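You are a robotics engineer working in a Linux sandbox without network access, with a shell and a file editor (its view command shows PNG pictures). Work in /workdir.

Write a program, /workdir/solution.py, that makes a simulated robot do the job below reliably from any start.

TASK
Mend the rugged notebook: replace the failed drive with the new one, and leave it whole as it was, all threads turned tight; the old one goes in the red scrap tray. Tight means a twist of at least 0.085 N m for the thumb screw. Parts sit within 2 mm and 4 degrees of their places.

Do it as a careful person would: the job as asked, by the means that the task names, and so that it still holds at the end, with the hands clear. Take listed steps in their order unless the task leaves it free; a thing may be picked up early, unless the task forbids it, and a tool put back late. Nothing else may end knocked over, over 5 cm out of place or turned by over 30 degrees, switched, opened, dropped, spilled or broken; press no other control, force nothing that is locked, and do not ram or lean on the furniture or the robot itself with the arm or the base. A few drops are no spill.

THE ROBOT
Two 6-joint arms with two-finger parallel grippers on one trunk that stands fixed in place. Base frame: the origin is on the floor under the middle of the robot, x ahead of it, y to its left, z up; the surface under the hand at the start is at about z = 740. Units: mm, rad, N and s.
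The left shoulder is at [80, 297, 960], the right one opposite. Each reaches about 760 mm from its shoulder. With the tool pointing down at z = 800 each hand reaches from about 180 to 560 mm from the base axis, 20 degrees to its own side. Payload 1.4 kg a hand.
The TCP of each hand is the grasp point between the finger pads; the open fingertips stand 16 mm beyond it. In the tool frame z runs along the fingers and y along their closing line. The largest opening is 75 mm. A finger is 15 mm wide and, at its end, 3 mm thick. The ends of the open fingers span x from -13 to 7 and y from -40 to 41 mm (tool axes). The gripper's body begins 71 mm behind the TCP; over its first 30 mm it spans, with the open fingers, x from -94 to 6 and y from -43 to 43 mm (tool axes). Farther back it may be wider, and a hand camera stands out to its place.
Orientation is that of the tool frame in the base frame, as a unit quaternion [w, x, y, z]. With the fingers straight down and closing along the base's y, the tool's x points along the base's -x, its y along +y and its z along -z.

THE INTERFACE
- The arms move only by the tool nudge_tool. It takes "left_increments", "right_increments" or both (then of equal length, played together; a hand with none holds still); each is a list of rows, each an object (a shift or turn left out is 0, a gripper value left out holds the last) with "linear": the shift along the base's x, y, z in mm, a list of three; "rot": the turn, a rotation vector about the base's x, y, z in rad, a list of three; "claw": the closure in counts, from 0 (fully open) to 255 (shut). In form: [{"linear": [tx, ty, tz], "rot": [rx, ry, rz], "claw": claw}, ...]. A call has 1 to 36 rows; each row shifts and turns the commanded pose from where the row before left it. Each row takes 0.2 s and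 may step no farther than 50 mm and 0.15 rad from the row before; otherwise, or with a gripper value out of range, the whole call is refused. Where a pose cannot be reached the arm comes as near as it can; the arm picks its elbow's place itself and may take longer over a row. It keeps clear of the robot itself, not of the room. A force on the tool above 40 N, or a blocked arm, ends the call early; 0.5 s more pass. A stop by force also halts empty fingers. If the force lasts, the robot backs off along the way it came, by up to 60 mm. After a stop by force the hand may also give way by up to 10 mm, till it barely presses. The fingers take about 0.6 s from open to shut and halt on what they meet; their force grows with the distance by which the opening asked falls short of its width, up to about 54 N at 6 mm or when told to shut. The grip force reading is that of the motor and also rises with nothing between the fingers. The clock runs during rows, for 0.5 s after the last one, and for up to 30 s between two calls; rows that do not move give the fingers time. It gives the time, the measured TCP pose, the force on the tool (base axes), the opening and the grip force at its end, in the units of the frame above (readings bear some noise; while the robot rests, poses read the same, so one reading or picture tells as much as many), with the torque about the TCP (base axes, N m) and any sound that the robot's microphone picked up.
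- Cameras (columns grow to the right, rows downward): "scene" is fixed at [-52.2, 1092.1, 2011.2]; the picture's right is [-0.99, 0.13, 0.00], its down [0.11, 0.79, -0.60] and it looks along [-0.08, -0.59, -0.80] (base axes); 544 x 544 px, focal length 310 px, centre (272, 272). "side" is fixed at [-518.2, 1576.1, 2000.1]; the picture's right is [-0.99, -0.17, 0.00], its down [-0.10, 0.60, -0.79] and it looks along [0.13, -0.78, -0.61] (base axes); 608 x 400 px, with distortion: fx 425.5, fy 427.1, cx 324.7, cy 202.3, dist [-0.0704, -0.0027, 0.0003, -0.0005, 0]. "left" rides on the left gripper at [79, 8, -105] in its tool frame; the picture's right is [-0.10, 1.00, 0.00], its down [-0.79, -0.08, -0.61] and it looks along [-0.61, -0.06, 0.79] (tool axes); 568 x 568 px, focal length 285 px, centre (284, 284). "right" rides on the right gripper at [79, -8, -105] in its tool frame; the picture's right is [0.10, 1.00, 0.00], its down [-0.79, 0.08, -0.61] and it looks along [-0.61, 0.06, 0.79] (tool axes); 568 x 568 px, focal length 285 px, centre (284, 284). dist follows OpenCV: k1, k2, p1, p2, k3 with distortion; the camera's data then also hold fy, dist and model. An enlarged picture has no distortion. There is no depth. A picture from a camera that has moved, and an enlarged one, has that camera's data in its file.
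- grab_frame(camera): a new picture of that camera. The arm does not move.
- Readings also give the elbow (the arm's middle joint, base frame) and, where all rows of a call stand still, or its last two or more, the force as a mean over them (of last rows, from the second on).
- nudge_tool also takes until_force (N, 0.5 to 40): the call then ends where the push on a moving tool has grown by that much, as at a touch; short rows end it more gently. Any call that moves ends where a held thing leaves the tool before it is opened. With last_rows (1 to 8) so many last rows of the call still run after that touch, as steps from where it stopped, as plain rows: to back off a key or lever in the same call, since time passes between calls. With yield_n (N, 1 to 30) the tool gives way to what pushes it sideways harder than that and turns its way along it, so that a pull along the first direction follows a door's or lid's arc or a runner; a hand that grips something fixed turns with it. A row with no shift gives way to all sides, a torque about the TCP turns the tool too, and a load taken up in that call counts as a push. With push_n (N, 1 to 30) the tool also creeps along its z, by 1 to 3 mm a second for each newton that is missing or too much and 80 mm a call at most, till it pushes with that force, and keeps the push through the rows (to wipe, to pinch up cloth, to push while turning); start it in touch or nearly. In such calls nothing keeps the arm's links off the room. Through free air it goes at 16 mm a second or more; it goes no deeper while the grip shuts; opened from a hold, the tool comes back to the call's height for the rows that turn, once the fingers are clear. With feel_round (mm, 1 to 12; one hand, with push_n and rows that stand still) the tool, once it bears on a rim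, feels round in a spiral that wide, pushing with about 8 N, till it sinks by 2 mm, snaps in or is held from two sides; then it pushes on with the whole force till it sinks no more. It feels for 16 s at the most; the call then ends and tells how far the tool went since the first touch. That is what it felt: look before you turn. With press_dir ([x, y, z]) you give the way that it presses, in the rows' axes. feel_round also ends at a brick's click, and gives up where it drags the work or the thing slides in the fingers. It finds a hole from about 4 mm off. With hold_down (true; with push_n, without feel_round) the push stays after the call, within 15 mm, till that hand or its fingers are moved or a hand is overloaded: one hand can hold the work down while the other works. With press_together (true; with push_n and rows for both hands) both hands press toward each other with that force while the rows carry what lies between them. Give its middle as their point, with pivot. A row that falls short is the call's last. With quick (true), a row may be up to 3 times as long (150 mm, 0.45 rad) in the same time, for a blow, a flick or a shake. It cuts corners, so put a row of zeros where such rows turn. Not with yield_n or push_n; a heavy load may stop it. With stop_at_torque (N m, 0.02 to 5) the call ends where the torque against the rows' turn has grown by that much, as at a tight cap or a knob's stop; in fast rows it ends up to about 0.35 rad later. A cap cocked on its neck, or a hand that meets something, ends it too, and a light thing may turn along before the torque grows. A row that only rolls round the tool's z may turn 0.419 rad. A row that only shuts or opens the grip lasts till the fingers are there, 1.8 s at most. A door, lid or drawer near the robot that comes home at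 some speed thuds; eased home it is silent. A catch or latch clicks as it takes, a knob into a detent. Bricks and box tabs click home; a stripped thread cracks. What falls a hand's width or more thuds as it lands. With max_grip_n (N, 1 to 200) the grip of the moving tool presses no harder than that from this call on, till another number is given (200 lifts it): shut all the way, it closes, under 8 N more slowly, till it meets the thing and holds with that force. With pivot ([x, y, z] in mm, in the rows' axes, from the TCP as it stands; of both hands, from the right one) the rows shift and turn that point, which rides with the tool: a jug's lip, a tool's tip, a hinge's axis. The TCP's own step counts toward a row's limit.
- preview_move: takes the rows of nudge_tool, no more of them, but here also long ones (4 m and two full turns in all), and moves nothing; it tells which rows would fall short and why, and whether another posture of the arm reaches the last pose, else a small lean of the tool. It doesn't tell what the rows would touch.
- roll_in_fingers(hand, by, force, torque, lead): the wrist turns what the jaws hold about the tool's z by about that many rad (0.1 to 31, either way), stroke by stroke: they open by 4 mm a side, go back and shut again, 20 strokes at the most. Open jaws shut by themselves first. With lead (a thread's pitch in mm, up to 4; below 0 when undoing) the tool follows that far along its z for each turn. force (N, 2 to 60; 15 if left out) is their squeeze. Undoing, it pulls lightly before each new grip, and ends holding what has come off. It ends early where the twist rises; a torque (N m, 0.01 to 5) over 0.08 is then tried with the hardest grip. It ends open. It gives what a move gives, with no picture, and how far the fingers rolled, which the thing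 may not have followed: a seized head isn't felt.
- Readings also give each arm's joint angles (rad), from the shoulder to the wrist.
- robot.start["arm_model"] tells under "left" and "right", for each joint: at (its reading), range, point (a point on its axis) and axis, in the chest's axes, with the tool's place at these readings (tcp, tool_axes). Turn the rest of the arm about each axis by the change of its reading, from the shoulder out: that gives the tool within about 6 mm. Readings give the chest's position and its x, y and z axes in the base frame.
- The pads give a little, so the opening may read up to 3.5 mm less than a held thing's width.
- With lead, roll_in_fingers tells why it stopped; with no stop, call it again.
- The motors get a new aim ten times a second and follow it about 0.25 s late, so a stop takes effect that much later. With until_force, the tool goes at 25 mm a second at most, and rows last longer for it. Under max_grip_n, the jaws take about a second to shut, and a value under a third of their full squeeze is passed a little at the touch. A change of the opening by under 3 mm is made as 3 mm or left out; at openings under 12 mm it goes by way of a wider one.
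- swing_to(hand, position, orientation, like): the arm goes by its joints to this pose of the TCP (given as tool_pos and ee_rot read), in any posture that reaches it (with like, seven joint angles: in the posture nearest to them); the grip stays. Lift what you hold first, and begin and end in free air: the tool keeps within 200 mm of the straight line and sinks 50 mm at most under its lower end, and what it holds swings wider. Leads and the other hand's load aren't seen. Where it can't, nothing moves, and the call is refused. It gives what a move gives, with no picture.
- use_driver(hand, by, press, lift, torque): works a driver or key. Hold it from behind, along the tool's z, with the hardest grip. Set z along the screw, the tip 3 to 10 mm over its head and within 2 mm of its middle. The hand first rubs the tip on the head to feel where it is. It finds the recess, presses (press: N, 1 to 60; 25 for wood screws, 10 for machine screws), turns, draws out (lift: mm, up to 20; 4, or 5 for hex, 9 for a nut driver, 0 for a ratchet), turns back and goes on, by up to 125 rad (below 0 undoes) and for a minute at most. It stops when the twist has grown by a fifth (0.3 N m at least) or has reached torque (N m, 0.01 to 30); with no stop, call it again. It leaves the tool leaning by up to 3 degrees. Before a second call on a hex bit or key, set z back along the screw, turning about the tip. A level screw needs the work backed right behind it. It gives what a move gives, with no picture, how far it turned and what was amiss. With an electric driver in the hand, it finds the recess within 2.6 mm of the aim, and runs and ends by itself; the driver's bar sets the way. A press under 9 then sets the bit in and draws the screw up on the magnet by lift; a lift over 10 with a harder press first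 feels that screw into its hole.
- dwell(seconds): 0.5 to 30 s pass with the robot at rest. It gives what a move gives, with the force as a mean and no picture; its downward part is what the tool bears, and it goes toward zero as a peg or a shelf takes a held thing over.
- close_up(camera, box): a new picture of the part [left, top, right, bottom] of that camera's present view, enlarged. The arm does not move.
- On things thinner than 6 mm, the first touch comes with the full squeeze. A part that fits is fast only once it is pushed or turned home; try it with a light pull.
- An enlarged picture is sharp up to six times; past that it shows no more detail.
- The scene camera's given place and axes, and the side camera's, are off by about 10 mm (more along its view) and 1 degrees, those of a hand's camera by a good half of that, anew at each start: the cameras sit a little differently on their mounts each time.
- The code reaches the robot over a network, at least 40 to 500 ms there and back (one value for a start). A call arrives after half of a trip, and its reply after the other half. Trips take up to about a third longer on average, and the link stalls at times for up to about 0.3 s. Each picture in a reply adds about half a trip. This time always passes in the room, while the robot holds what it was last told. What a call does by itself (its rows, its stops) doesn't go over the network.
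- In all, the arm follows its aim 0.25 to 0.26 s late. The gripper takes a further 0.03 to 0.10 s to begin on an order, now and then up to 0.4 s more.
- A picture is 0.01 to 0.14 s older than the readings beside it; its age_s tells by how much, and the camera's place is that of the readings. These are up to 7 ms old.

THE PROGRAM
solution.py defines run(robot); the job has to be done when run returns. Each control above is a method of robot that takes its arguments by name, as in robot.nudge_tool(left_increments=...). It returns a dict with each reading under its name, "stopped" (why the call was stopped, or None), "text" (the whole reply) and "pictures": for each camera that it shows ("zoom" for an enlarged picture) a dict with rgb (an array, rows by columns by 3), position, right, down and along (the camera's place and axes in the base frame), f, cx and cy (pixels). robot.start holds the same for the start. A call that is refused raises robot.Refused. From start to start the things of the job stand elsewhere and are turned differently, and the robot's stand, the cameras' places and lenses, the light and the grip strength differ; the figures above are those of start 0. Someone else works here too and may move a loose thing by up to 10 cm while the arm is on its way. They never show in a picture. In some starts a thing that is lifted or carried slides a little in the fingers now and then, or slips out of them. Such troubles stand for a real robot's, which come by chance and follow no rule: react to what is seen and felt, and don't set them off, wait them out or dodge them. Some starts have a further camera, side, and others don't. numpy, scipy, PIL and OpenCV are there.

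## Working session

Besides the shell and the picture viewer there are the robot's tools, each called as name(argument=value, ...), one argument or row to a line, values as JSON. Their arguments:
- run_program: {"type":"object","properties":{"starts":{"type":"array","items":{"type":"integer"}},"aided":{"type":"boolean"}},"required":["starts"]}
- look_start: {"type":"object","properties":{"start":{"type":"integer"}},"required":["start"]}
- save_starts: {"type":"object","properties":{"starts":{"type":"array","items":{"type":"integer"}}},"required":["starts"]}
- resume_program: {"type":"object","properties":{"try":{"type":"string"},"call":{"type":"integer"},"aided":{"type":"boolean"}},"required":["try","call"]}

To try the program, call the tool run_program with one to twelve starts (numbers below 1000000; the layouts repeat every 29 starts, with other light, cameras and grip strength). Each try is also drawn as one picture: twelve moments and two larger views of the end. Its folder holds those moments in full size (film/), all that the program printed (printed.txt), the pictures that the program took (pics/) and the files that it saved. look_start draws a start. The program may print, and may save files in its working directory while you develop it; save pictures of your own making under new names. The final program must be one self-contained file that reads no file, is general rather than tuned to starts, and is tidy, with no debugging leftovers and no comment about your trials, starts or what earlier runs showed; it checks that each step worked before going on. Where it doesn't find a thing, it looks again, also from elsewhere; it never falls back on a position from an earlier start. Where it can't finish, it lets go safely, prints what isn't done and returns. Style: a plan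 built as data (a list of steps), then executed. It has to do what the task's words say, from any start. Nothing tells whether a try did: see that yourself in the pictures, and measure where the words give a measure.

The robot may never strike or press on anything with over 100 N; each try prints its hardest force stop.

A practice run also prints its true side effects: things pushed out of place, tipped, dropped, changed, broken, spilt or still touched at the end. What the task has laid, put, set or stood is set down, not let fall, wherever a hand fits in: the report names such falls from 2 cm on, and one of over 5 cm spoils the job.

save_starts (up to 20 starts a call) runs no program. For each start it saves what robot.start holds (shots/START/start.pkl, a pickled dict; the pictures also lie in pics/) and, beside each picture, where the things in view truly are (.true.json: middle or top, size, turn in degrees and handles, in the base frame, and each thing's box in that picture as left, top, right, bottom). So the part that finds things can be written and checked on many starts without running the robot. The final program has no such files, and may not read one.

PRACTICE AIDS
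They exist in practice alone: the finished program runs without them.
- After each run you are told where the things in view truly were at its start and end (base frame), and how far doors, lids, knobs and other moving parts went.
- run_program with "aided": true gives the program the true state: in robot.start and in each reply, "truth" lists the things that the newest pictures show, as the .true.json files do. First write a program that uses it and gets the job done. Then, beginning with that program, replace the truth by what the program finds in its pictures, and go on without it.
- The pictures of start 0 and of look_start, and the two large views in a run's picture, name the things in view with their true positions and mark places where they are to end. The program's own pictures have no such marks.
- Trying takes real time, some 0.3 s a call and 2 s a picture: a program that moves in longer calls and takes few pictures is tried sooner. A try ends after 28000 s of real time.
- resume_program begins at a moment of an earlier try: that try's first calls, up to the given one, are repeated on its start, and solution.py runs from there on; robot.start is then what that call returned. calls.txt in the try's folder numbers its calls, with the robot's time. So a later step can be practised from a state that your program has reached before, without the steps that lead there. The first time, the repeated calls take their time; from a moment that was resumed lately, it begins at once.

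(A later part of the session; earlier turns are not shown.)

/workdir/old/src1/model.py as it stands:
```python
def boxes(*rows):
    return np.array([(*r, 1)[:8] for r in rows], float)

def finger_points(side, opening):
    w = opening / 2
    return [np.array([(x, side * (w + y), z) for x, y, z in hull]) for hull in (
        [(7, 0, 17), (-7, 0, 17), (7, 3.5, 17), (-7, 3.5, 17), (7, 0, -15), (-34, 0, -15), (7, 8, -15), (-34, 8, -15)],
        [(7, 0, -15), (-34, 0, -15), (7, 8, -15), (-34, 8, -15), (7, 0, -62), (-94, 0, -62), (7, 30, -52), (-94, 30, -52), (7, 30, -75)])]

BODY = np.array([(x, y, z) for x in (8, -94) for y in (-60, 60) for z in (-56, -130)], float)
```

```bash
cd /workdir && cat src/head.py src/geom.py src/hand.py
```

```text
from collections import namedtuple
from functools import cached_property
from itertools import product, takewhile

import cv2
import numpy as np
from numpy.linalg import inv, norm
from scipy import fft
from scipy.linalg import block_diag
from scipy.ndimage import map_coordinates
from scipy.optimize import least_squares
from scipy.spatial.transform import Rotation
# ---------------------------------------------------------------- poses (4 x 4 matrices; mm and rad)

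def pose(position=(0, 0, 0), turn=(0, 0, 0)):
    T = np.eye(4)
    T[:3, :3] = cv2.Rodrigues(np.array(turn, float))[0]
    T[:3, 3] = position
    return T


def placed(x, y, z, yaw=0.0):
    return pose((x, y, z), (0, 0, yaw))


def yaw_of(T):
    return np.arctan2(T[1, 0] - T[0, 1], T[0, 0] + T[1, 1])


def apply(T, points):
    return np.asarray(points, float) @ T[:3, :3].T + T[:3, 3]


def gap(A, B):
    """The shift and the turn, in the base's axes, that lead from pose B to pose A."""
    return np.r_[A[:3, 3] - B[:3, 3], Rotation.from_matrix(A[:3, :3] @ B[:3, :3].T).as_rotvec()]


def moved(T, step):
    """Pose T shifted, and turned about its own origin, in the base's axes."""
    step = np.r_[step, np.zeros(6 - len(step))]
    return pose(T[:3, 3] + step[:3], step[3:]) @ pose(-T[:3, 3]) @ T


def raised(T, height):
    return moved(T, (0, 0, height))


def stepped(T, step):
    """Pose T shifted and turned in its own axes."""
    return T @ pose(step[:3], step[3:])


def pointing(position, yaw, tilt):
    """A tool pose: fingers down, then tilted about their closing line away from the camera, then turned by yaw."""
    return placed(*position, yaw) @ pose(turn=(0, np.pi - tilt, 0))


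def eased(count):
    """Shares of a way, one for each row, that begin and end gently."""
    t = np.arange(1, count + 1) / count
    return t * t * (3 - 2 * t)


def carried(T):
    """The step, in its own axes, of a frame that rides at pose T on another, for each step of that other."""
    back = T[:3, :3].T
    return np.block([[back, -back @ np.cross(np.eye(3), T[:3, 3])], [0 * back, back]])
# ---------------------------------------------------------------- an arm with soft joints, and where its tool truly is

JOINTS = [0, 1, 3, 4, 5, 6]
STIFFNESS = np.array([80e3, 80e3, 80e3, 10e3, 10e3, 10e3])      # N mm a rad
FRICTION = np.array([5.5, 13, 11, 7, 5, 7]) * 1e-3              # rad by which a joint trails its aim
TREMOR = np.repeat([0.7, 0.0025], 3)                            # by how much the tool lands elsewhere each time
BACKLASH = np.array([2.9, 0.4, 0.4, 0.4, 1.0, 1.0]) * 1e-3      # rad by which a link trails its motor
COARSE = np.array([True, True, True, False, False, False])      # joints that can't make fine steps
ERROR_SPREAD = np.r_[5, 5, 5, np.full(6, 0.02), np.full(3, 3.0), 0.03, 0.03, 0.05]
ERROR_DRIFT = np.r_[np.full(3, 0.3), np.full(6, 0.001), np.full(3, 0.3), np.full(3, 0.002)]
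OPEN = 75.0
TRUNK = 186.0, 862.0        # the hand has to stay so far ahead, or else so high, to be clear of the robot's body
HULL = np.array([*product((6, -94), (43, -43), (-71, -101)), *product((66, 92), (20, -20), (-92, -118))])


class Trouble(Exception):
    """A step can't be done."""


def require(fact, complaint):
    if not fact:
        raise Trouble(complaint)


class Hand:
    """One arm. Its poses are the true ones, which an error model, fed by the pictures, gets from the readings."""

    def __init__(self, robot, name):
        start, model = robot.start, robot.start["arm_model"][name]
        chest = np.array(start["chest position"])
        self.robot, self.name, self.side = robot, name, 1 if name == "left" else -1
        self.zero, self.limits = np.array(model["at"])[JOINTS], np.array(model["range"])[JOINTS]
        self.limits = np.clip(self.limits + [0.03, -0.03], [[-9], [-9], [0.48], [-9], [-9], [-9]], 9)
        self.points, axes = np.array(model["point"])[JOINTS] + chest, np.array(model["axis"])[JOINTS]
        self.axes = axes / norm(axes, axis=1, keepdims=True)
        self.home = pose(model["tcp"] + chest, Rotation.from_matrix(np.array(model["tool_axes"]).T).as_rotvec())
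        self.error, self.wander = np.zeros(15), ERROR_SPREAD ** 2
        self.friction, self.weight = FRICTION, 0.0
        self.lag_doubt = np.diag(np.r_[8 * TREMOR, 0.3 * FRICTION, 0] ** 2)     # of the aim, the friction and the weight
        self.play, self.other, self.heard = np.zeros(6), None, ""
        self.motors = np.array(start[name + "_joint angles"])[JOINTS]
        self.read(start)
        self.aim = self.read_pose
        self.mount = inv(self.read_pose) @ camera_pose(start["pictures"][name])

    # -- kinematics

    def nominal(self, q):
        """The tool's pose at these joint angles by the arm's model, and how it changes with them."""
        T, axes, points = np.eye(4), np.empty((6, 3)), np.empty((6, 3))
        for k, angle in enumerate(q - self.zero):
            axes[k], points[k] = T[:3, :3] @ self.axes[k], apply(T, self.points[k])
            joint = pose(turn=self.axes[k] * angle)
            joint[:3, 3] = self.points[k] - joint[:3, :3] @ self.points[k]
            T = T @ joint
        T = T @ self.home
        return T, np.r_[np.cross(axes, T[:3, 3] - points).T, axes.T]

    def true(self, q):
        T, J = self.nominal(q + self.error[3:9])
        return stepped(pose(self.error[:3]) @ T, self.error[9:]), J

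    @property
    def links(self):
        return self.motors + self.play

    @property
    def pose(self):
        return self.true(self.links)[0]

    def bearing(self, T):
        return np.arctan2(*(T[1::-1, 3] - self.points[0, 1::-1]))

    def solve(self, T, q=None):
        """The joint angles that come nearest to pose T, and by how much (mm) they miss it."""
        if q is None:
            bearing = self.bearing(T)
            roll = (np.arctan2(-T[0, 1], T[1, 1]) - bearing + np.pi) % (2 * np.pi) - np.pi
            q = np.array([-bearing, 0.6, 1.5, 0.6, np.pi / 2, roll])
        weights = np.array([1, 1, 1, 200, 200, 200])
        for _ in range(40):
            now, J = self.true(q)
            miss, J = gap(T, now) * weights, J * weights[:, None]
            free = np.ones(6, bool)
            for _ in range(2):
                step = np.linalg.solve((J * free).T @ (J * free) + 25 * np.eye(6), (J * free).T @ miss)
                free &= np.clip(q + step, *self.limits.T) != q
            before, q = q, np.clip(q + step * min(1, 0.3 / (np.abs(step).max() + 1e-12)), *self.limits.T)
            if np.abs(q - before).max() < 3e-5:
                break
        return q, norm(miss)

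    def sway(self):
        """How the tool's pose, in its own axes, follows the error."""
        T, J = self.true(self.links)
        return np.hstack([np.kron(np.eye(2), T[:3, :3].T) @ np.hstack([np.eye(6, 3), J]), np.eye(6)])

    # -- moving

    def read(self, reply):
        w, x, y, z = reply[self.name + "_ee_rot"]
        self.read_pose = pose(reply[self.name + "_tool_pos"], Rotation.from_quat([x, y, z, w]).as_rotvec())
        q = np.array(reply[self.name + "_joint angles"])[JOINTS]
        T, J = self.nominal(q)
        q = q + J[:3].T @ np.linalg.solve(J[:3] @ J[:3].T + 1e4 * np.eye(3), gap(self.read_pose, T)[:3])
        travel = q - self.motors
        self.motors, self.play = q, np.clip(self.play - travel, -BACKLASH, BACKLASH)
        self.wander = self.wander + ERROR_DRIFT ** 2 * min(0.05 + 2 * np.abs(travel).max(), 1)
        spread = FRICTION ** 2 * min(np.abs(travel[:3]).max(), 1)
        self.lag_doubt[:12, :12] += block_diag(np.diag(0.3 * TREMOR) ** 2 + 0.03 * J * spread @ J.T, np.diag(0.005 * spread))
        self.opening = reply[self.name + "_opening"]
        self.force = np.array(reply.get(self.name + "_mean force", reply[self.name + "_contact_force"]))
        self.torque = np.array(reply[self.name + "_torque"])

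    def drive(self, path, pushes=None, opening=None, still=0, **options):
        """Sets the jaws, then plays joint angles, one set a row, led by what friction and the downward pushes take."""
        rows, aims, way, last = [], [self.aim], np.zeros(6), self.links
        if opening is not None:
            rows, aims = [{"claw": int(np.clip(255 * (1 - opening / OPEN), 0, 255))}] * 2, aims * 3
        for k, q in enumerate(path):
            moving = np.abs(q - last) > 1e-3
            way, last = np.where(moving, np.sign(q - last), way), np.where(moving, q, last)
            motors = q + np.where(way, way * BACKLASH, -self.play)
            push = np.broadcast_to(0 if pushes is None else pushes, len(path))[k] - self.weight
            lead = way * self.friction - push * self.nominal(q)[1][2] / STIFFNESS
            step = gap(self.nominal(motors + lead)[0], aims[-1])
            count = int(max(norm(step[:3]) / 48, norm(step[3:]) / 0.145) / (3 if options.get("quick") else 1)) + 1
            rows += [{"linear": list(step[:3] / count), "rot": list(step[3:] / count)}] * count
            aims += [moved(aims[-1], step * (n + 1) / count) for n in range(count)]
        rows += [{"linear": [0, 0, 0]}] * still
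        aims += aims[-1:] * still
        for first in range(0, len(rows), 36):
            reply = self.robot.nudge_tool(**{self.name + "_increments": rows[first:first + 36]}, **options)
            self.read(reply)
            self.aim, self.heard = aims[first:first + 37][-1], self.heard + reply.get("heard", "")
            if reply["stopped"] or "hand out of reach" in reply["text"]:
                for hand in (self, self.other):
                    hand.read(reply)
                    hand.aim = hand.read_pose
                    hand.lag_doubt[:6, :6] += np.diag(10 * TREMOR) ** 2
                raise Trouble(reply["stopped"] or f"the {self.name} hand has fallen short")
        if pushes is None and way.any():
            self.adapt(motors - self.motors, way)

    def adapt(self, shortfall, way):
        """Learns from a move through free air where the arm's aim is, and how friction and weight make it trail that."""
        J, moving = self.nominal(self.motors)[1], way != 0
        slopes, shortfall = np.c_[-inv(J), np.diag(way), J[2] / STIFFNESS][moving], shortfall[moving]
        spread = slopes @ self.lag_doubt @ slopes.T + slopes[:, :6] * TREMOR ** 2 @ slopes[:, :6].T
        spread += np.diag(0.15 * FRICTION[moving]) ** 2
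        SHORT.append((Spy.n, self.name, shortfall @ inv(spread) @ shortfall, way, J[:, moving] @ shortfall, self.friction, self.weight))
        if shortfall @ inv(spread) @ shortfall > 80:
            note("blocked", shortfall * 1e3)
            self.lag_doubt[:6, :6] += np.diag(8 * TREMOR) ** 2
            return
        gain = self.lag_doubt @ slopes.T @ inv(spread)
        step, self.lag_doubt = gain @ shortfall, self.lag_doubt - gain @ spread @ gain.T
        self.aim, self.weight = moved(self.aim, step[:6]), self.weight + step[12]
        self.friction = np.clip(self.friction + step[6:12], 0.5 * FRICTION, 2 * FRICTION)

    def track(self, poses):
        path = [self.links]
        for T in poses:
            path.append(self.solve(T, path[-1])[0])
        return path[1:]

    def line(self, T, speed, start=None):
        """Joint angles along the straight way to pose T, at about this speed (mm a second)."""
        start = self.pose if start is None else start
        step = gap(T, start)
        count = int(np.ceil(max(norm(step[:3]), 250 * norm(step[3:])) / (0.2 * speed))) + 1
        return self.track(moved(start, step * share) for share in eased(count))

    def travel(self, *poses, speed=120, opening=None):
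        """Goes through free air from pose to pose: straight with the TCP, and turning the way that the wrist can."""
        path = [self.links]
        for T in poses:
            begin, (end, miss) = path[-1], self.solve(T)
            require(miss < 8, f"the {self.name} hand doesn't reach that far")
            start, goal = self.true(begin)[0][:3, 3], T[:3, 3]
            for share in eased(int(max(norm(goal - start), 200 * np.abs(end - begin).max()) / (0.2 * speed)) + 3):
                q = begin + share * (end - begin)
                between = self.true(q)[0]
                between[:3, 3] = start + share * (goal - start)
                between[0, 3] += max(intrusion(between), 0)
                path.append(self.solve(between, q)[0])
        self.drive(path[1:], opening=opening, still=2)

    def settle(self, T, within=0.7, span=30.0, point=(0, 0, 0), tries=6):
        """Corrects in free air till a point of the tool, and a level thing of this span round it, are at pose T."""
        weights = np.array([1, 1, 0.25, 0.15 * span + 10, 0.15 * span + 10, span])
        for attempt in range(tries + 1):
            now, J = self.true(self.links)
            miss = gap(T @ pose(point), now @ pose(point)) * weights
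            if norm(miss) < within or attempt == tries:
                return norm(miss)
            J[:3] += np.cross(J[3:].T, now[:3, :3] @ point).T
            J = J * weights[:, None]
            step = np.linalg.solve(J.T @ J + np.diag(np.where(COARSE, 1e9, 400)), J.T @ miss)
            if norm(miss - J @ step) > 0.7 * within:
                step = np.linalg.solve(J.T @ J + 400 * np.eye(6), J.T @ miss)
            self.drive([self.links + step], still=2)

    def press(self, T, force, speed=20, opening=None, start=0):
        """Goes straight to pose T, where it is to meet something, and bears down on that: from one force to another."""
        path = self.line(T, speed, max(self.pose, raised(T, 2), key=lambda begin: begin[2, 3]))
        forces = np.linspace(start, force, int(abs(force - start) / 3) + 2)[1:]
        self.drive(path + path[-1:] * len(forces), [start] * len(path) + list(forces), opening, still=2)

    def expect_load(self, doubt):
        """Forgets the weight that the hand has borne, and allows for one of about so many N."""
        self.weight, self.lag_doubt = 0.0, block_diag(self.lag_doubt[:12, :12], doubt ** 2)

    def jaws(self, opening, grip=200):
        self.drive([], opening=opening, still=1, max_grip_n=grip)

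    def reaches(self, T):
        """Whether pose T is in reach with some to spare, and the hand and its camera are clear of the trunk there."""
        if intrusion(T) > 0:
            return False
        q, miss = self.solve(T)
        return miss < 0.3 and q[2] > 0.58


def intrusion(T):
    """By how many mm a hand at pose T is too near to the robot's body."""
    x, _, z = apply(T, HULL).T
    return (TRUNK[0] - x - np.clip(4 * (z - TRUNK[1]), 0, 70)).max()


def camera_pose(picture):
    axes = np.array([picture["right"], picture["down"], picture["along"]]).T
    return pose(picture["position"], Rotation.from_matrix(axes).as_rotvec())
```

```bash
cd /workdir && cat src/world.py src/vision.py
```

```text
# ---------------------------------------------------------------- what is known of the hands and the things

FLAT = np.array([1, 1, 0, 0, 0, 1])
CELL = 4.0      # mm from point to point of the map of the bench
MET = 0.4       # the least share of a thing's edges that a picture has to bear out
SEATED = (0.8, 0.8, 0.3, 0.003, 0.003, 0.008)       # the spread of a part's pose in its seat
BASES = ("notebook", "tray", "battery")

Site = namedtuple("Site", "base at")


class Part:
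    def __init__(self, name, boxes, slot):
        self.name, self.boxes, self.rows, self.slot = name, boxes, edge_points(boxes), slot
        self.at = None                          # its pose: in the tool's frame while a hand holds it
        self.hand, self.base = None, None       # what holds it, or what it rests on
        self.origin, self.goal = None, None     # the sites that it is being taken from and to
        self.body = boxes[boxes[:, 1] < 150] if name == "notebook" else boxes
        self.corners = np.array(list(product(*((self.body[:, k].min(), self.body[:, k + 1].max()) for k in (0, 2)), [0])))

    @property
    def pose(self):
        return self.hand.pose @ self.at if self.hand else self.at

    def covers(self, points, margin=0):
        local = apply(inv(self.at), points)
        return ((local > self.corners[0] - margin) & (local < self.corners[-1] + margin))[..., :2].all(-1)


class World:
    """The hands' errors and the things' poses, with one joint doubt (covariance) that each picture narrows."""

    def __init__(self, robot):
        self.robot = robot
        self.hands = self.left, self.right = Hand(robot, "left"), Hand(robot, "right")
        self.left.other, self.right.other = self.right, self.left
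        self.slots = {hand: slice(15 * k, 15 * k + 15) for k, hand in enumerate(self.hands)}
        self.parts = {name: Part(name, boxes, slice(30 + 6 * k, 36 + 6 * k)) for k, (name, boxes) in enumerate(SHAPES.items())}
        self.size = 30 + 6 * len(SHAPES)
        self.doubt = np.zeros((self.size, self.size))
        self.bench, self.notebook = self.parts["bench"], self.parts["notebook"]
        self.bench.at = placed(0, 0, BENCH)

    def own(self, part):
        return np.eye(self.size)[part.slot]

    def riding(self, hand, T):
        """How a frame at pose T in the tool's follows the errors."""
        return carried(T) @ hand.sway() @ np.eye(self.size)[self.slots[hand]]

    def relative(self, part, hand):
        """A thing's pose in the tool's frame, and how that follows the errors."""
        if part.hand:
            return part.at, self.own(part)
        T = inv(hand.pose) @ part.at
        return T, self.own(part) - self.riding(hand, T)

    def age(self):
        for hand, slot in self.slots.items():
            self.doubt[slot, slot] += np.diag(hand.wander)
            hand.wander = np.zeros(15)

    def define(self, part, T, follows, spread, holder):
        """Gives a thing a new pose, whose error follows the others' and has a spread of its own."""
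        self.age()
        change = np.eye(self.size)
        change[part.slot] = follows
        self.doubt = change @ self.doubt @ change.T
        self.doubt[part.slot, part.slot] += np.diag(np.square(spread))
        part.at, part.hand, part.base = (T, holder, None) if holder in self.hands else (T, None, holder)

    def seat(self, part, rise=0.0, spread=SEATED):
        """Takes a thing to be at its place in the notebook."""
        T = raised(SEATS[part.name], rise)
        self.define(part, self.notebook.at @ T, carried(T) @ self.own(self.notebook), spread, self.notebook)

    def attach(self, part, hand):
        part.origin = Site(part.base, inv(part.base.at) @ part.at)
        self.define(part, *self.relative(part, hand), (1.0, 1.0, 1.0, 0.015, 0.015, 0.015), hand)

    def rest(self, part, base, height):
        """A held thing now rests on another."""
        T = inv(base.at) @ part.pose
        T = placed(*T[:2, 3], height, yaw_of(T))
        follows = np.where(FLAT[:, None], self.own(part) + self.riding(part.hand, part.at), carried(T) @ self.own(base))
        self.define(part, base.at @ T, follows, (1.5, 1.5, 0.3, 0.003, 0.003, 0.02), base)

    def suppose(self, part, T, hand, askew):
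        """Puts a thing at pose T, as this hand's picture suggests: known beside the hand, not by itself."""
        base = next((other for other in map(self.parts.get, BASES) if other.base and other.covers(T[:3, 3])
                     and other is not part and T[2, 3] > other.at[2, 3] + 2), self.bench)
        follows = self.riding(hand, inv(hand.pose) @ T) * (1 if askew else FLAT[:, None])
        self.define(part, T, follows, (4, 4, 4, 0.05, 0.05, 0.05) if askew else (4, 4, 0.2, 0.002, 0.002, 0.05), base)

    def loosen(self, part, shift):
        """Allows for a thing, with all that rests on it, to have moved by about so many mm."""
        follows = np.zeros((self.size, 6))
        for other in self.parts.values():
            if other.at is not None and part in (other, other.base):
                follows[other.slot] = carried(inv(part.at) @ other.at)
        spread = shift * np.repeat([1, 1 / np.abs(part.corners).max()], 3) * (1 if part.hand else 0.1 + 0.9 * FLAT)
        self.doubt = self.doubt + follows * spread ** 2 @ follows.T

    def shift(self, step):
        for hand, slot in self.slots.items():
            hand.error = hand.error + step[slot]
        for part in self.parts.values():
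            if part.at is not None:
                part.at = stepped(part.at, step[part.slot])

    def snapshot(self):
        self.age()
        return (self.doubt.copy(), [hand.error for hand in self.hands],
                [(part.at, part.hand, part.base) for part in self.parts.values()])

    def restore(self, snapshot):
        self.doubt = snapshot[0].copy()
        for hand, error in zip(self.hands, snapshot[1]):
            hand.error = error
        for part, state in zip(self.parts.values(), snapshot[2]):
            part.at, part.hand, part.base = state

    # -- pictures

    def view(self, hand):
        view = View(self.robot.grab_frame(camera=hand.name)["pictures"][hand.name])
        for piece in gripper(hand.opening):
            view.hide(apply(inv(hand.mount), piece), 5)
        for piece in gripper(hand.other.opening):
            piece = apply(inv(hand.pose @ hand.mount) @ hand.other.pose, piece)
            if piece[:, 2].min() > 10:
                view.hide(piece, 12)
        return view

    def outline(self, hand, view, without=()):
        """The edges that this hand's picture should show, thing by thing."""
        poses = {part: inv(hand.pose @ hand.mount) @ part.pose for part in self.parts.values() if part.at is not None}
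        scene = [(part.boxes, T) for part, T in poses.items()]
        edges = {part: Edges(view, part.rows, T, scene) for part, T in poses.items()
                 if part not in without and part.hand is not hand.other}
        return {part: these for part, these in edges.items() if len(these.points) >= 12}

    def fit(self, hand, view, without=()):
        """Fits hand and things to the picture; gives for each thing in view the share of its edges that are met."""
        self.age()
        total, unsure, camera = np.zeros(self.size), self.doubt, inv(hand.mount)
        for part, edges in sorted(self.outline(hand, view, without).items(), key=lambda pair: -len(pair[1].points)):
            T, follows = self.relative(part, hand)
            slopes, doubt = edges.slopes(camera @ T), follows @ unsure @ follows.T
            if np.sqrt((slopes @ doubt * slopes).sum(1).mean()) > 2:
                step = edges.search(camera @ T, doubt)
                knowledge = follows.T @ slopes.T @ slopes / len(slopes) * 10
                unsure = np.linalg.solve(np.eye(self.size) + unsure @ knowledge @ follows, unsure)
                self.shift(unsure @ knowledge @ step)
                total += unsure @ knowledge @ step
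        for reaches in ((5, 4, 3), (2, 2)):
            outline = self.outline(hand, view, without)
            if not outline:
                return {}
            for reach in reaches:
                misses, own_slopes, slopes = [], [], []
                for part, edges in outline.items():
                    T, follows = self.relative(part, hand)
                    miss, slope = edges.misses(camera @ T, reach)
                    misses.append(miss)
                    own_slopes.append(slope)
                    slopes.append(slope @ follows)
                found = np.isfinite(np.concatenate(misses))
                miss, slope, step = np.concatenate(misses)[found], np.concatenate(slopes)[found], np.zeros(self.size)
                for width in (reach, reach / 2, reach / 4):
                    weighted = slope.T / (1 + ((miss - slope @ step) / max(width, 0.5)) ** 2) ** 2 / PIXEL_DOUBT ** 2
                    doubt = np.linalg.solve(np.eye(self.size) + self.doubt @ weighted @ slope, self.doubt)
                    step = doubt @ weighted @ (miss + slope @ total) - total
                self.shift(step)
                total += step
        self.doubt = (doubt + doubt.T) / 2
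        return {part: share_met(np.abs(miss - slope @ step) < 1.2, own[:, :2], outline[part].weights)
                for part, miss, slope, own in zip(outline, misses, slopes, own_slopes)}

    def look(self, hand, *needed):
        """Narrows the doubt by a new picture; gives those of the needed things that aren't where they should be."""
        view = self.view(hand)
        for part in self.parts.values():
            if part.hand is hand:
                self.loosen(part, 0.5)
        before = self.snapshot()
        met = self.fit(hand, view)
        note("look", met)
        astray = [part for part in met if met[part] < MET and (part in needed or part.hand)]
        if astray:
            self.restore(before)
            for part in astray:
                self.loosen(part, 4)
            loosened = self.snapshot()
            again = self.fit(hand, view)
            note("  loosened", again)
            if all(again.get(part, 0) > MET + 0.1 for part in astray):
                met, before = again, loosened
        astray = [part for part in met if met[part] < MET]
        if astray:
            self.restore(before)
            met = self.fit(hand, view, astray)
            note("  without", met)
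        return [part for part in needed if met.get(part, 0) < MET]

    def spot(self, part, hand, place, within, levels, poses=()):
        """Looks for a thing near a place: level at one of these heights, or else askew; tells whether it is there."""
        view, before, best = self.view(hand), self.snapshot(), (MET + 0.1, None)
        riders = {other: inv(part.at) @ other.at for other in self.parts.values() if other.base is part}
        sketch = np.vstack([part.body, *(shifted(other.boxes, T[:3, 3]) for other, T in riders.items())])
        guesses = [(1, T) for T in poses]
        for level in levels:
            guesses += match(view, hand.pose @ hand.mount, sketch, level, place, within)
        for score, T in guesses:
            self.suppose(part, T, hand, len(levels) > 1)
            for other, on in riders.items():
                self.define(other, T @ on, carried(on) @ self.own(part), SEATED, part)
            met = self.fit(hand, view)
            note("guess", part.name, score, T[:3, 3], yaw_of(T), met, gap(part.at, T) * DEG)
            best = max(best, (min(met.get(part, 0), 2 * score), self.snapshot()), key=lambda pair: pair[0])
            self.restore(before)
        self.restore(best[1] or before)
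        return best[1] is not None

    def bare(self, hand, view):
        """A grid of points on the bench, square with the notebook, and which of them this picture shows as bare mat."""
        cells = np.arange(-600.0, 600.0, CELL)
        points = apply(self.notebook.at, np.dstack([*np.meshgrid(cells, cells), np.zeros((len(cells),) * 2)]))
        at = apply(inv(hand.pose @ hand.mount), points)
        colours = np.log(view.colours(view.pixels(at)) + 8)
        bare = view.shows(view.pixels(at)) & (at[..., 2] > 20) & (colours[..., 2] - colours[..., 0] > 0.22)
        for part in self.parts.values():
            if part.base is not None:
                bare &= ~part.covers(points)
        return points, bare.astype(np.uint8)


def share_met(met, slopes, weights):
    """The share of a thing's edge points that are met, among those that tell of the direction that fits worst."""
    slopes = slopes * weights[:, None] / (norm(slopes, axis=1, keepdims=True) + 0.3)
    overall = 6 * np.average(met, weights=weights ** 2) * np.eye(2)
    shares = np.linalg.solve(slopes.T @ slopes + 6 * np.eye(2), slopes.T * met @ slopes + overall)
    return np.linalg.eigvals(shares).real.min()
# ---------------------------------------------------------------- seeing: models of boxes fitted to a picture's edges

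SIDE_SHADE = 0.6    # how light a side is beside a top
EDGE_RISE = 0.09    # the least relative rise that counts as an edge
PIXEL_DOUBT = 2.0


class View:
    """A picture of a hand camera: its lens, its pixels, and what the gripper hides."""

    def __init__(self, picture):
        self.f, self.centre = picture["f"], np.array([picture["cx"], picture["cy"]]) - 0.5
        self.rgb = cv2.GaussianBlur(np.asarray(picture["rgb"], np.float32), (0, 0), 0.7)
        self.size = np.array(self.rgb.shape[1::-1])
        self.hidden = np.zeros(self.rgb.shape[:2], np.uint8)

    def pixels(self, points):
        return points[..., :2] / np.maximum(points[..., 2:], 1) * self.f + self.centre

    def rays(self, pixels):
        return np.concatenate([(pixels - self.centre) / self.f, np.ones_like(pixels[..., :1])], -1)

    @cached_property
    def slope(self):
        """Which way each colour rises at each pixel; about as long at faint edges as at strong ones."""
        smooth = np.log(cv2.GaussianBlur(self.rgb, (0, 0), 1.3) + 12)
        slope = np.stack([cv2.Sobel(smooth, cv2.CV_32F, 1, 0), cv2.Sobel(smooth, cv2.CV_32F, 0, 1)], -1) / 8
        slope[self.hidden > 0], slope[[0, -1]], slope[:, [0, -1]] = 0, 0, 0
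        return slope / (np.sqrt((slope ** 2).sum((2, 3), keepdims=True)) + 0.045)

    def hide(self, points, margin=4):
        hull = cv2.convexHull(np.clip(self.pixels(points), -5000, 5000).astype(np.int32))
        cv2.fillConvexPoly(self.hidden, hull, 1)
        cv2.polylines(self.hidden, [hull], True, 1, 2 * margin)

    def shows(self, pixels, margin=4):
        inside = ((pixels > margin) & (pixels < self.size - 1 - margin)).all(-1)
        at = np.clip(pixels, 0, self.size - 1).astype(int)
        return inside & (self.hidden[at[..., 1], at[..., 0]] == 0)

    def colours(self, pixels):
        at = [pixels[..., 1], pixels[..., 0]]
        return np.stack([map_coordinates(self.rgb[..., k], at, order=1, mode="nearest") for k in range(3)], -1)


def cast(rays, scene):
    """Depth and colour of what each ray from the camera meets first. scene: pairs of solids and their pose."""
    depth, colour = np.full(len(rays), 1e5), np.full((len(rays), 3), np.nan)
    for solids, T in scene:
        origin, ways = -T[:3, 3] @ T[:3, :3], T[:3, :3].T @ rays.T + 1e-9
        for solid in solids:
            a, b = (solid[0:6:2] - origin)[:, None] / ways, (solid[1:6:2] - origin)[:, None] / ways
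            enter, leave = np.minimum(a, b), np.maximum(a, b)
            if solid[9] == ROUND:
                off, square = origin[:2] - (solid[0:4:2] + solid[1:4:2]) / 2, (ways[:2] ** 2).sum(0)
                nearest = -off @ ways[:2] / square
                half = np.sqrt(np.maximum(nearest ** 2 - (off @ off - (solid[1] - solid[0]) ** 2 / 4) / square, 0))
                enter[:2], leave[:2] = nearest - half, nearest + half
            near = enter.max(0)
            hit = np.flatnonzero((near < leave.min(0)) & (near > 0) & (near < depth))
            depth[hit] = near[hit]
            colour[hit] = solid[6:9] * np.where(enter[2, hit] == near[hit], 1, SIDE_SHADE)[:, None]
    return depth, colour


def edge_points(solids, spacing=3.0):
    """Rows of points along the solids' sharp edges: the place, the edge's direction and the solid's number."""
    rows = []
    for number, solid in enumerate(solids):
        span, lines = solid[:6].reshape(3, 2), []
        if solid[9] == ROUND:
            radius = (solid[1] - solid[0]) / 2
            angles = np.linspace(0, 2 * np.pi, int(12 * radius / spacing), endpoint=False)
            out = np.c_[np.cos(angles), np.sin(angles), 0 * angles]
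            lines = [np.c_[[*span[:2].mean(1), z] + radius * out, np.cross((0, 0, 1), out)] for z in span[2]]
        for axis in range(3 * int(solid[9] == SHARP)):
            (low, high), one, two = span[axis], (axis + 1) % 3, (axis + 2) % 3
            count = max(int((high - low) / spacing), 2)
            for u, v in product(span[one], span[two]) if high - low >= 3 else ():
                lines.append(np.zeros((count, 6)))
                lines[-1][:, [one, two, 3 + axis]] = u, v, 1
                lines[-1][:, axis] = np.linspace(low, high, 2 * count + 1)[1::2]
        rows += [np.c_[line, np.full(len(line), number)] for line in lines if np.ptp(span[2]) > 0.6 or line[0, 2] == span[2, 1]]
    return np.concatenate(rows + [np.empty((0, 7))])


class Edges:
    """The edge points of a thing that a picture should show, with the change of colour across each."""

    def __init__(self, view, rows, T, scene):
        self.view, self.points, self.ways, self.owners = view, rows[:, :3], rows[:, 3:6], rows[:, 6]
        at = apply(T, self.points)
        self.keep((at[:, 2] > 20) & view.shows(view.pixels(at)))
        at, pixels, across = self.project(T)
        offsets = np.array([-2.0, -0.1, 0.1, 2.0])[:, None, None]
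        depth, colour = cast(view.rays(pixels + offsets * across).reshape(-1, 3), scene)
        depth, colour = depth.reshape(4, -1), np.log(colour.reshape(4, -1, 3))
        near, far = colour[2] - colour[1], colour[3] - colour[0]
        contrast = norm(near, axis=1)
        keep = (np.abs(depth[1:3].min(0) - at[:, 2]) < 0.7) & (contrast > 0.4) & (norm(far - near, axis=1) < 0.6 * contrast)
        self.change, self.weights = near[keep] / contrast[keep, None], np.minimum(contrast[keep] / 1.4, 1)
        self.keep(keep)

    def keep(self, which):
        self.points, self.ways, self.owners = self.points[which], self.ways[which], self.owners[which]

    def project(self, T):
        """The points in the camera's frame, their pixels, and the directions across their edges."""
        at = apply(T, self.points)
        pixels = self.view.pixels(at)
        along = self.view.pixels(at + self.ways @ T[:3, :3].T * 0.1) - pixels
        return at, pixels, along[:, ::-1] * [1, -1] / (norm(along, axis=1, keepdims=True) + 1e-9)

    def misses(self, T, reach):
        """How many pixels each point lies off the picture's edge (nan: none), and how a step of T would change that."""
        at, pixels, across = self.project(T)
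        steps = np.arange(-reach - 1.5, reach + 1.51, 0.5)
        spots, along = pixels[:, None] + steps[:, None] * across[:, None], across[:, None, ::-1] * [1, -1]
        profile = sum(self.view.colours(spots + k * along) for k in (-1.5, 0, 1.5)) / 3
        rise = ((profile[:, 3:] - profile[:, :-3]) / (profile.mean(1, keepdims=True) + 12) * self.change[:, None]).sum(2)
        steps = (steps[3:] - 0.75)[1:-1]
        before, peak, after = rise[:, :-2], rise[:, 1:-1], rise[:, 2:]
        merit = np.where((peak >= before) & (peak > after) & (peak > EDGE_RISE),
                         np.minimum(peak, 0.5) * np.exp(-0.5 * (steps / reach) ** 2), 0)
        best = np.arange(len(pixels)), merit.argmax(1)
        fraction = 0.25 * (before[best] - after[best]) / np.minimum(before[best] + after[best] - 2 * peak[best], -1e-9)
        miss = np.where((merit[best] > 0) & self.view.shows(pixels, 2), steps[best[1]] + fraction, np.nan)
        return miss, self.slopes(T)

    def slopes(self, T):
        at, _, across = self.project(T)
        pull = np.c_[across, -(across * at[:, :2]).sum(1) / at[:, 2]] * self.view.f / at[:, 2:] @ T[:3, :3]
        return np.hstack([pull, np.cross(self.points, pull)])

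    def search(self, T, doubt):
        """The step of pose T, within its doubt, at which the edges meet those of the picture best."""
        some = slice(None, None, max(len(self.points) // 200, 1))
        wanted = self.change[some, :, None] * self.project(T)[2][some, None, :]
        chance, root = np.random.default_rng(0), np.linalg.cholesky(doubt + 1e-10 * np.eye(6))
        best = np.zeros((1, 6))
        for width, kept in ((1.2, 20), (0.5, 10), (0.25, 5), (0.1, 1)):
            tried = np.r_[best, best[chance.integers(len(best), size=1200)] + width * chance.normal(size=(1200, 6))]
            steps = tried @ root.T
            points = self.points[some] @ Rotation.from_rotvec(steps[:, 3:]).as_matrix().transpose(0, 2, 1) + steps[:, None, :3]
            at = np.clip(np.round(self.view.pixels(apply(T, points))), 0, self.view.size - 1).astype(int)
            score = (np.maximum((self.view.slope[at[..., 1], at[..., 0]] * wanted).sum((2, 3)), 0) ** 2).mean(1)
            best = tried[np.argsort(0.001 * (tried ** 2).sum(1) - score)[:kept]]
        return root @ best[0]


def match(view, T, boxes, level, place, within):
    """Likely poses (score, pose) of a thing that stands at this level near a place, in a picture taken from pose T."""
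    cell = np.clip(np.ptp(boxes[:, :4]) / 45, 2, 5)
    radius = int(np.abs(boxes[:, :4]).max() * 1.3 / cell) + 3
    span = 2 * int(within / cell) + 1
    xs, ys = (place[k] + cell * (np.arange(span + 2 * radius) - span // 2 - radius) for k in (0, 1))
    points = apply(inv(T), np.dstack([*np.meshgrid(xs, ys), np.full((len(ys), len(xs)), level + np.median(boxes[:, 5]))]))
    pixels = view.pixels(points)
    seen = view.shows(pixels, 1) & (points[..., 2] > 20)
    picture = np.log(cv2.remap(view.rgb, pixels.astype(np.float32), None, cv2.INTER_LINEAR) + 20)
    sketch, inside = np.full((2 * radius + 1, 2 * radius + 1, 3), MAT, np.float32), np.zeros((2 * radius + 1,) * 2, np.float32)
    for box in boxes[np.argsort(boxes[:, 5], kind="stable")]:
        x0, x1, y0, y1 = np.round(box[:4] / cell + radius + 0.5).astype(int)
        sketch[y0:y1, x0:x1], inside[y0:y1, x0:x1] = box[6:9], 1
    sketch, inside = np.log(cv2.GaussianBlur(sketch, (0, 0), 0.8) + 20), cv2.dilate(inside, np.ones((7, 7)))
    layers = [seen.astype(np.float32), *(picture[..., k] * seen for k in range(3)), (picture ** 2).sum(2) * seen]
    size = (fft.next_fast_len(len(xs)),) * 2
    spectra, found = [fft.rfft2(layer, size) for layer in layers], []
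    for yaw in np.radians(np.arange(-180, 180, 6)):
        turn = cv2.getRotationMatrix2D((radius, radius), -np.degrees(yaw), 1)
        mask, shape = (cv2.warpAffine(image, turn, inside.shape, borderMode=cv2.BORDER_REPLICATE) for image in (inside, sketch))
        kernels = [np.conj(fft.rfft2(kernel, size)) for kernel in
                   (mask, *(shape[..., k] * mask for k in range(3)), (shape ** 2).sum(2) * mask)]

        def total(*pairs):
            return fft.irfft2(sum(spectra[a] * kernels[b] for a, b in pairs), size)[:span, :span]

        count = np.maximum(total((0, 0)), 1)
        ours, theirs = (np.array([total(pair[::way]) for pair in ((1, 0), (2, 0), (3, 0))]) for way in (1, -1))
        shared = total((1, 1), (2, 2), (3, 3)) - (ours * theirs).sum(0) / count
        spreads = (total((4, 0)) - (ours ** 2).sum(0) / count) + (total((0, 4)) - (theirs ** 2).sum(0) / count)
        score = 2 * shared / (spreads + 0.02 * mask.sum()) * np.minimum(count / mask.sum() / 0.7, 1)
        row, column = np.unravel_index(score.argmax(), score.shape)
        found.append((score.max(), placed(xs[column + radius], ys[row + radius], level, yaw)))
    distinct = []
    for score, guess in sorted(found, key=lambda pair: -pair[0]):
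        if all(norm(gap(guess, other) * [1, 1, 1, 1, 1, 60]) > 25 for _, other in distinct):
            distinct.append((score, guess))
    return distinct[:3]


def fingertips(view):
    """The pixels of the two fingertips, which stand dark before a light ground; none if they don't."""
    grey = cv2.GaussianBlur(view.rgb.mean(2), (0, 0), 1.0)
    dark, light = np.percentile(grey[int(0.6 * len(grey)):], 15), np.percentile(grey[len(grey) // 3:len(grey) // 2], 70)
    count, labels, stats, _ = cv2.connectedComponentsWithStats((grey < (dark + light) / 2).astype(np.uint8))
    rooted = [k for k in range(1, count) if stats[k, 1] + stats[k, 3] == len(grey) and stats[k, 4] > 2000]
    fingers = np.isin(labels, rooted)
    tops = np.where(fingers.any(0), fingers.argmax(0), len(grey))
    tips = []
    for _ in range(2):
        column = tops.argmin()
        row, reach = tops[column], int(view.f / 16)
        if not 8 < row < 0.7 * len(grey):
            return []
        left = max(column - reach // 3, 0)
        patch = grey[row - 4:row + 5, left:column + reach // 3]
        cover = np.clip((np.median(patch[0]) - patch) / (np.median(patch[0]) - patch.min()), 0, 1)
        cover[cover < 0.15] = 0
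        tips.append([left + cover.sum(0) @ np.arange(cover.shape[1]) / cover.sum(), row + 4.5 - np.sort(cover.sum(0))[-3:].mean()])
        tops[max(column - 2 * reach, 0):column + 2 * reach] = len(grey)
    return np.array(sorted(tips))
```

```bash
cd /workdir && cat src/model.py
```

```text
# ---------------------------------------------------------------- the things, as boxes

BENCH = 740.0
MAT, ALLOY, DARK, BLACK = (70, 107, 140), (125, 130, 138), (58, 60, 60), (40, 42, 43)
WHITE, CREAM, YELLOW, WOOD, RED = (200, 200, 198), (212, 202, 158), (215, 185, 45), (180, 130, 80), (165, 45, 42)
STEEL, BEIGE, BRASS, COPPER = (175, 175, 175), (150, 138, 125), (180, 145, 75), (185, 105, 62)
BOARD, GREEN, BLUE = (56, 78, 105), (52, 108, 64), (58, 108, 180)
SOFT, SHARP, ROUND = 0, 1, 2
SIDES = (1, -1)


def box(x, y, z, colour, edges=SHARP):
    """A number for x or y stands for plus and minus it; one for z for a flat label."""
    x, y = (span if np.ndim(span) else (-span, span) for span in (x, y))
    return [*sorted(x), *sorted(y), *(z if np.ndim(z) else (z, z + 0.002)), *colour, edges]


def disc(x, y, radius, z, colour):
    return box((x - radius, x + radius), (y - radius, y + radius), z, colour, ROUND)


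def frame(inner, outer, z, colour):
    """Four walls between two rectangles, each given by its half sides."""
    return [wall for s in SIDES for wall in (box(outer[0], (s * inner[1], s * outer[1]), z, colour),
                                             box((s * inner[0], s * outer[0]), inner[1], z, colour))]


def corners(inner, outer, begin, z, colour):
    """Four angles between two rectangles."""
    return [wall for a, b in product(SIDES, SIDES) for wall in (
        box((a * begin[0], a * outer[0]), (b * inner[1], b * outer[1]), z, colour),
        box((a * inner[0], a * outer[0]), (b * begin[1], b * inner[1]), z, colour))]


def shifted(boxes, offset):
    return np.array(boxes, float) + np.r_[np.repeat(offset, 2), np.zeros(4)]


def drive(body, label):
    return [box(34.1, (-48.6, 46), (0, 9.6), body), box(34.1, (46, 50), (0, 9.6), YELLOW),
            box(2.6, 11, (9.6, 20.4), BLUE), box((8, 26.2), (-37, 33.1), 9.6, label),
            box((-28.5, -5.3), (-37, 33.1), 9.6, WHITE)]


SHAPES = {name: np.array(boxes, float) for name, boxes in {
    "bench": [box(2000, 2000, (-20, 0), MAT, SOFT)],
    "notebook": [
        *shifted(frame((62.5, 119.5), (66, 130), (6, 46), ALLOY), (26, 0, 0)),
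        *(box(107, (s * 130, s * 145), (6, 46), ALLOY) for s in SIDES),
        *(box(x, 130, (6, 46), ALLOY) for x in ((92, 107), (-45.1, -39.7), (-107, -100))),
        *(box((-100, -45.1), (s * 107.1, s * 130), (6, 46), ALLOY) for s in SIDES),
        box((-100, -45.1), 107.1, (6, 27.3), DARK), box((90.7, 104.4), (37, 83.5), 46, CREAM),
        *(box((a * 90.5, a * 109.5), (b * 128.5, b * 147.5), (6, 56), BLACK, SOFT) for a, b in product(SIDES, SIDES)),
        *(box((x - 8, x + 8), (s * 145, s * 145.01), (26, 34), BLACK) for x in (-40, -10, 25, 55) for s in SIDES),
        box((107, 330), (-170, 250), (0, 7), ALLOY, SOFT), box(121, 159, (0, 6), BLACK, SOFT),
        *(box((a * 80, a * 121), (b * 118, b * 160), (6, 14), WOOD, SOFT) for a, b in product(SIDES, SIDES)),
        *shifted(frame((57.5, 114.1), (62.5, 119.5), (6, 43.1), BLACK), (26, 0, 0)),
        box((-32, 84), (-4.5, 115), (6, 21.6), BOARD), box((-32, 84), (-115, -4.5), (6, 21.6), ALLOY),
        box((47.3, 79.6), (7.2, 76), (25.6 - 1, 25.6), GREEN), box((57.7, 68.8), (16.3, 69.9), 25.6, WHITE),
        box((14.3, 36.1), (35.9, 62), (21.6, 25.9), COPPER), box((23, 31), (38, 110), (24, 28), COPPER, SOFT),
        box((-28.1, 18.2), (64.8, 111), (21.6, 31.6), ALLOY), disc(-5, 87.9, 20.8, 31.6, DARK),
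        *(disc(76, s * 88, 5.9, (21.6, 43.1), BRASS) for s in SIDES), disc(26, 8, 5.9, (21.6, 30.7), BRASS),
        *shifted([*corners((36.6, 50.9), (38.4, 53.6), (21, 37.5), (21.6, 27.3), BLACK),
                  box(21, (50.9, 53.6), (21.6, 26.1), YELLOW)], (26, -60, 0))],
    "cover": [
        box(61.2, 118, (0, 3.6), DARK), box((-37.4, -15.1), (-99.8, -43.8), 3.6, WHITE),
        box(5.8, 31.6, (3.6, 12.1), BLACK),
        *(box((-49.5, -13.5), (y, y + 2), 3.6, (32, 33, 34)) for y in np.arange(62, 94, 4.5)),
        *(disc(50, s * 88, 9, 3.6, BEIGE) for s in SIDES)],
    "battery": [
        box(26, 104.8, (0, 26.2), DARK), box(23.2, 102.2, (26.2, 28.4), DARK),
        box(7.1, 60, 28.4, YELLOW),
        *(box((26, 46), (s * 36.1, s * 53.9), (18.3, 22), DARK) for s in SIDES)],
    "caddy": [
        *(box((s * 26.8, s * 38.5), (-49.1, 49.1), (11, 12.2), ALLOY) for s in SIDES),
        *(box(26.8, y, (11, 12.2), ALLOY) for y in ((-49.1, -29.8), (37.9, 49.1))),
        *(box((s * 36.5, s * 38.5), 37.5, (0, 11), ALLOY) for s in SIDES),
        *(box((s * 29, s * 36.9), 45.9, 12.2, DARK) for s in SIDES),
        box(8.1, (49.1, 77), (11, 12.2), ALLOY), box(10.9, (-41.9, -36.9), (12.2, 21), BLUE)],
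    "old drive": drive(DARK, RED),
    "new drive": drive((160, 165, 172), GREEN),
    "tray": [*frame((52.7, 72.2), (55.3, 74.4), (0, 20.4), RED), box(52, 72, (0, 4), RED, SOFT)],
    **{name: [disc(0, 0, 6.9, (0, 8.1), STEEL)] for name in ("left screw", "right screw", "inner screw")},
}.items()}
SEATS = {"cover": placed(26, 0, 43), "battery": placed(-72.1, 0, 28), "caddy": placed(26, -60, 21),
         "old drive": placed(26, -60, 21), "new drive": placed(26, -60, 21), "inner screw": placed(26, 8, 21 + 12.2),
         "left screw": placed(76, 88, 43 + 3.6), "right screw": placed(76, -88, 43 + 3.6)}


def gripper(opening):
    """The corners of the convex pieces of the gripper, in the tool's frame."""
    tip = [(x, y, z) for x, wide, z in ((7, 3.5, 17), (-7, 3.5, 17), (7, 8, -15), (-34, 8, -15)) for y in (0, wide)]
    root = tip[4:] + [(7, 0, -70), (-80, 0, -70), (7, 38, -66), (7, 38, -72)]
    fingers = [(np.array(piece) + [0, opening / 2, 0]) * [1, side, 1] for piece in (tip, root) for side in SIDES]
    return fingers + [np.array(list(product((7, -94), (55, -55), (-65, -130))), float)]
```

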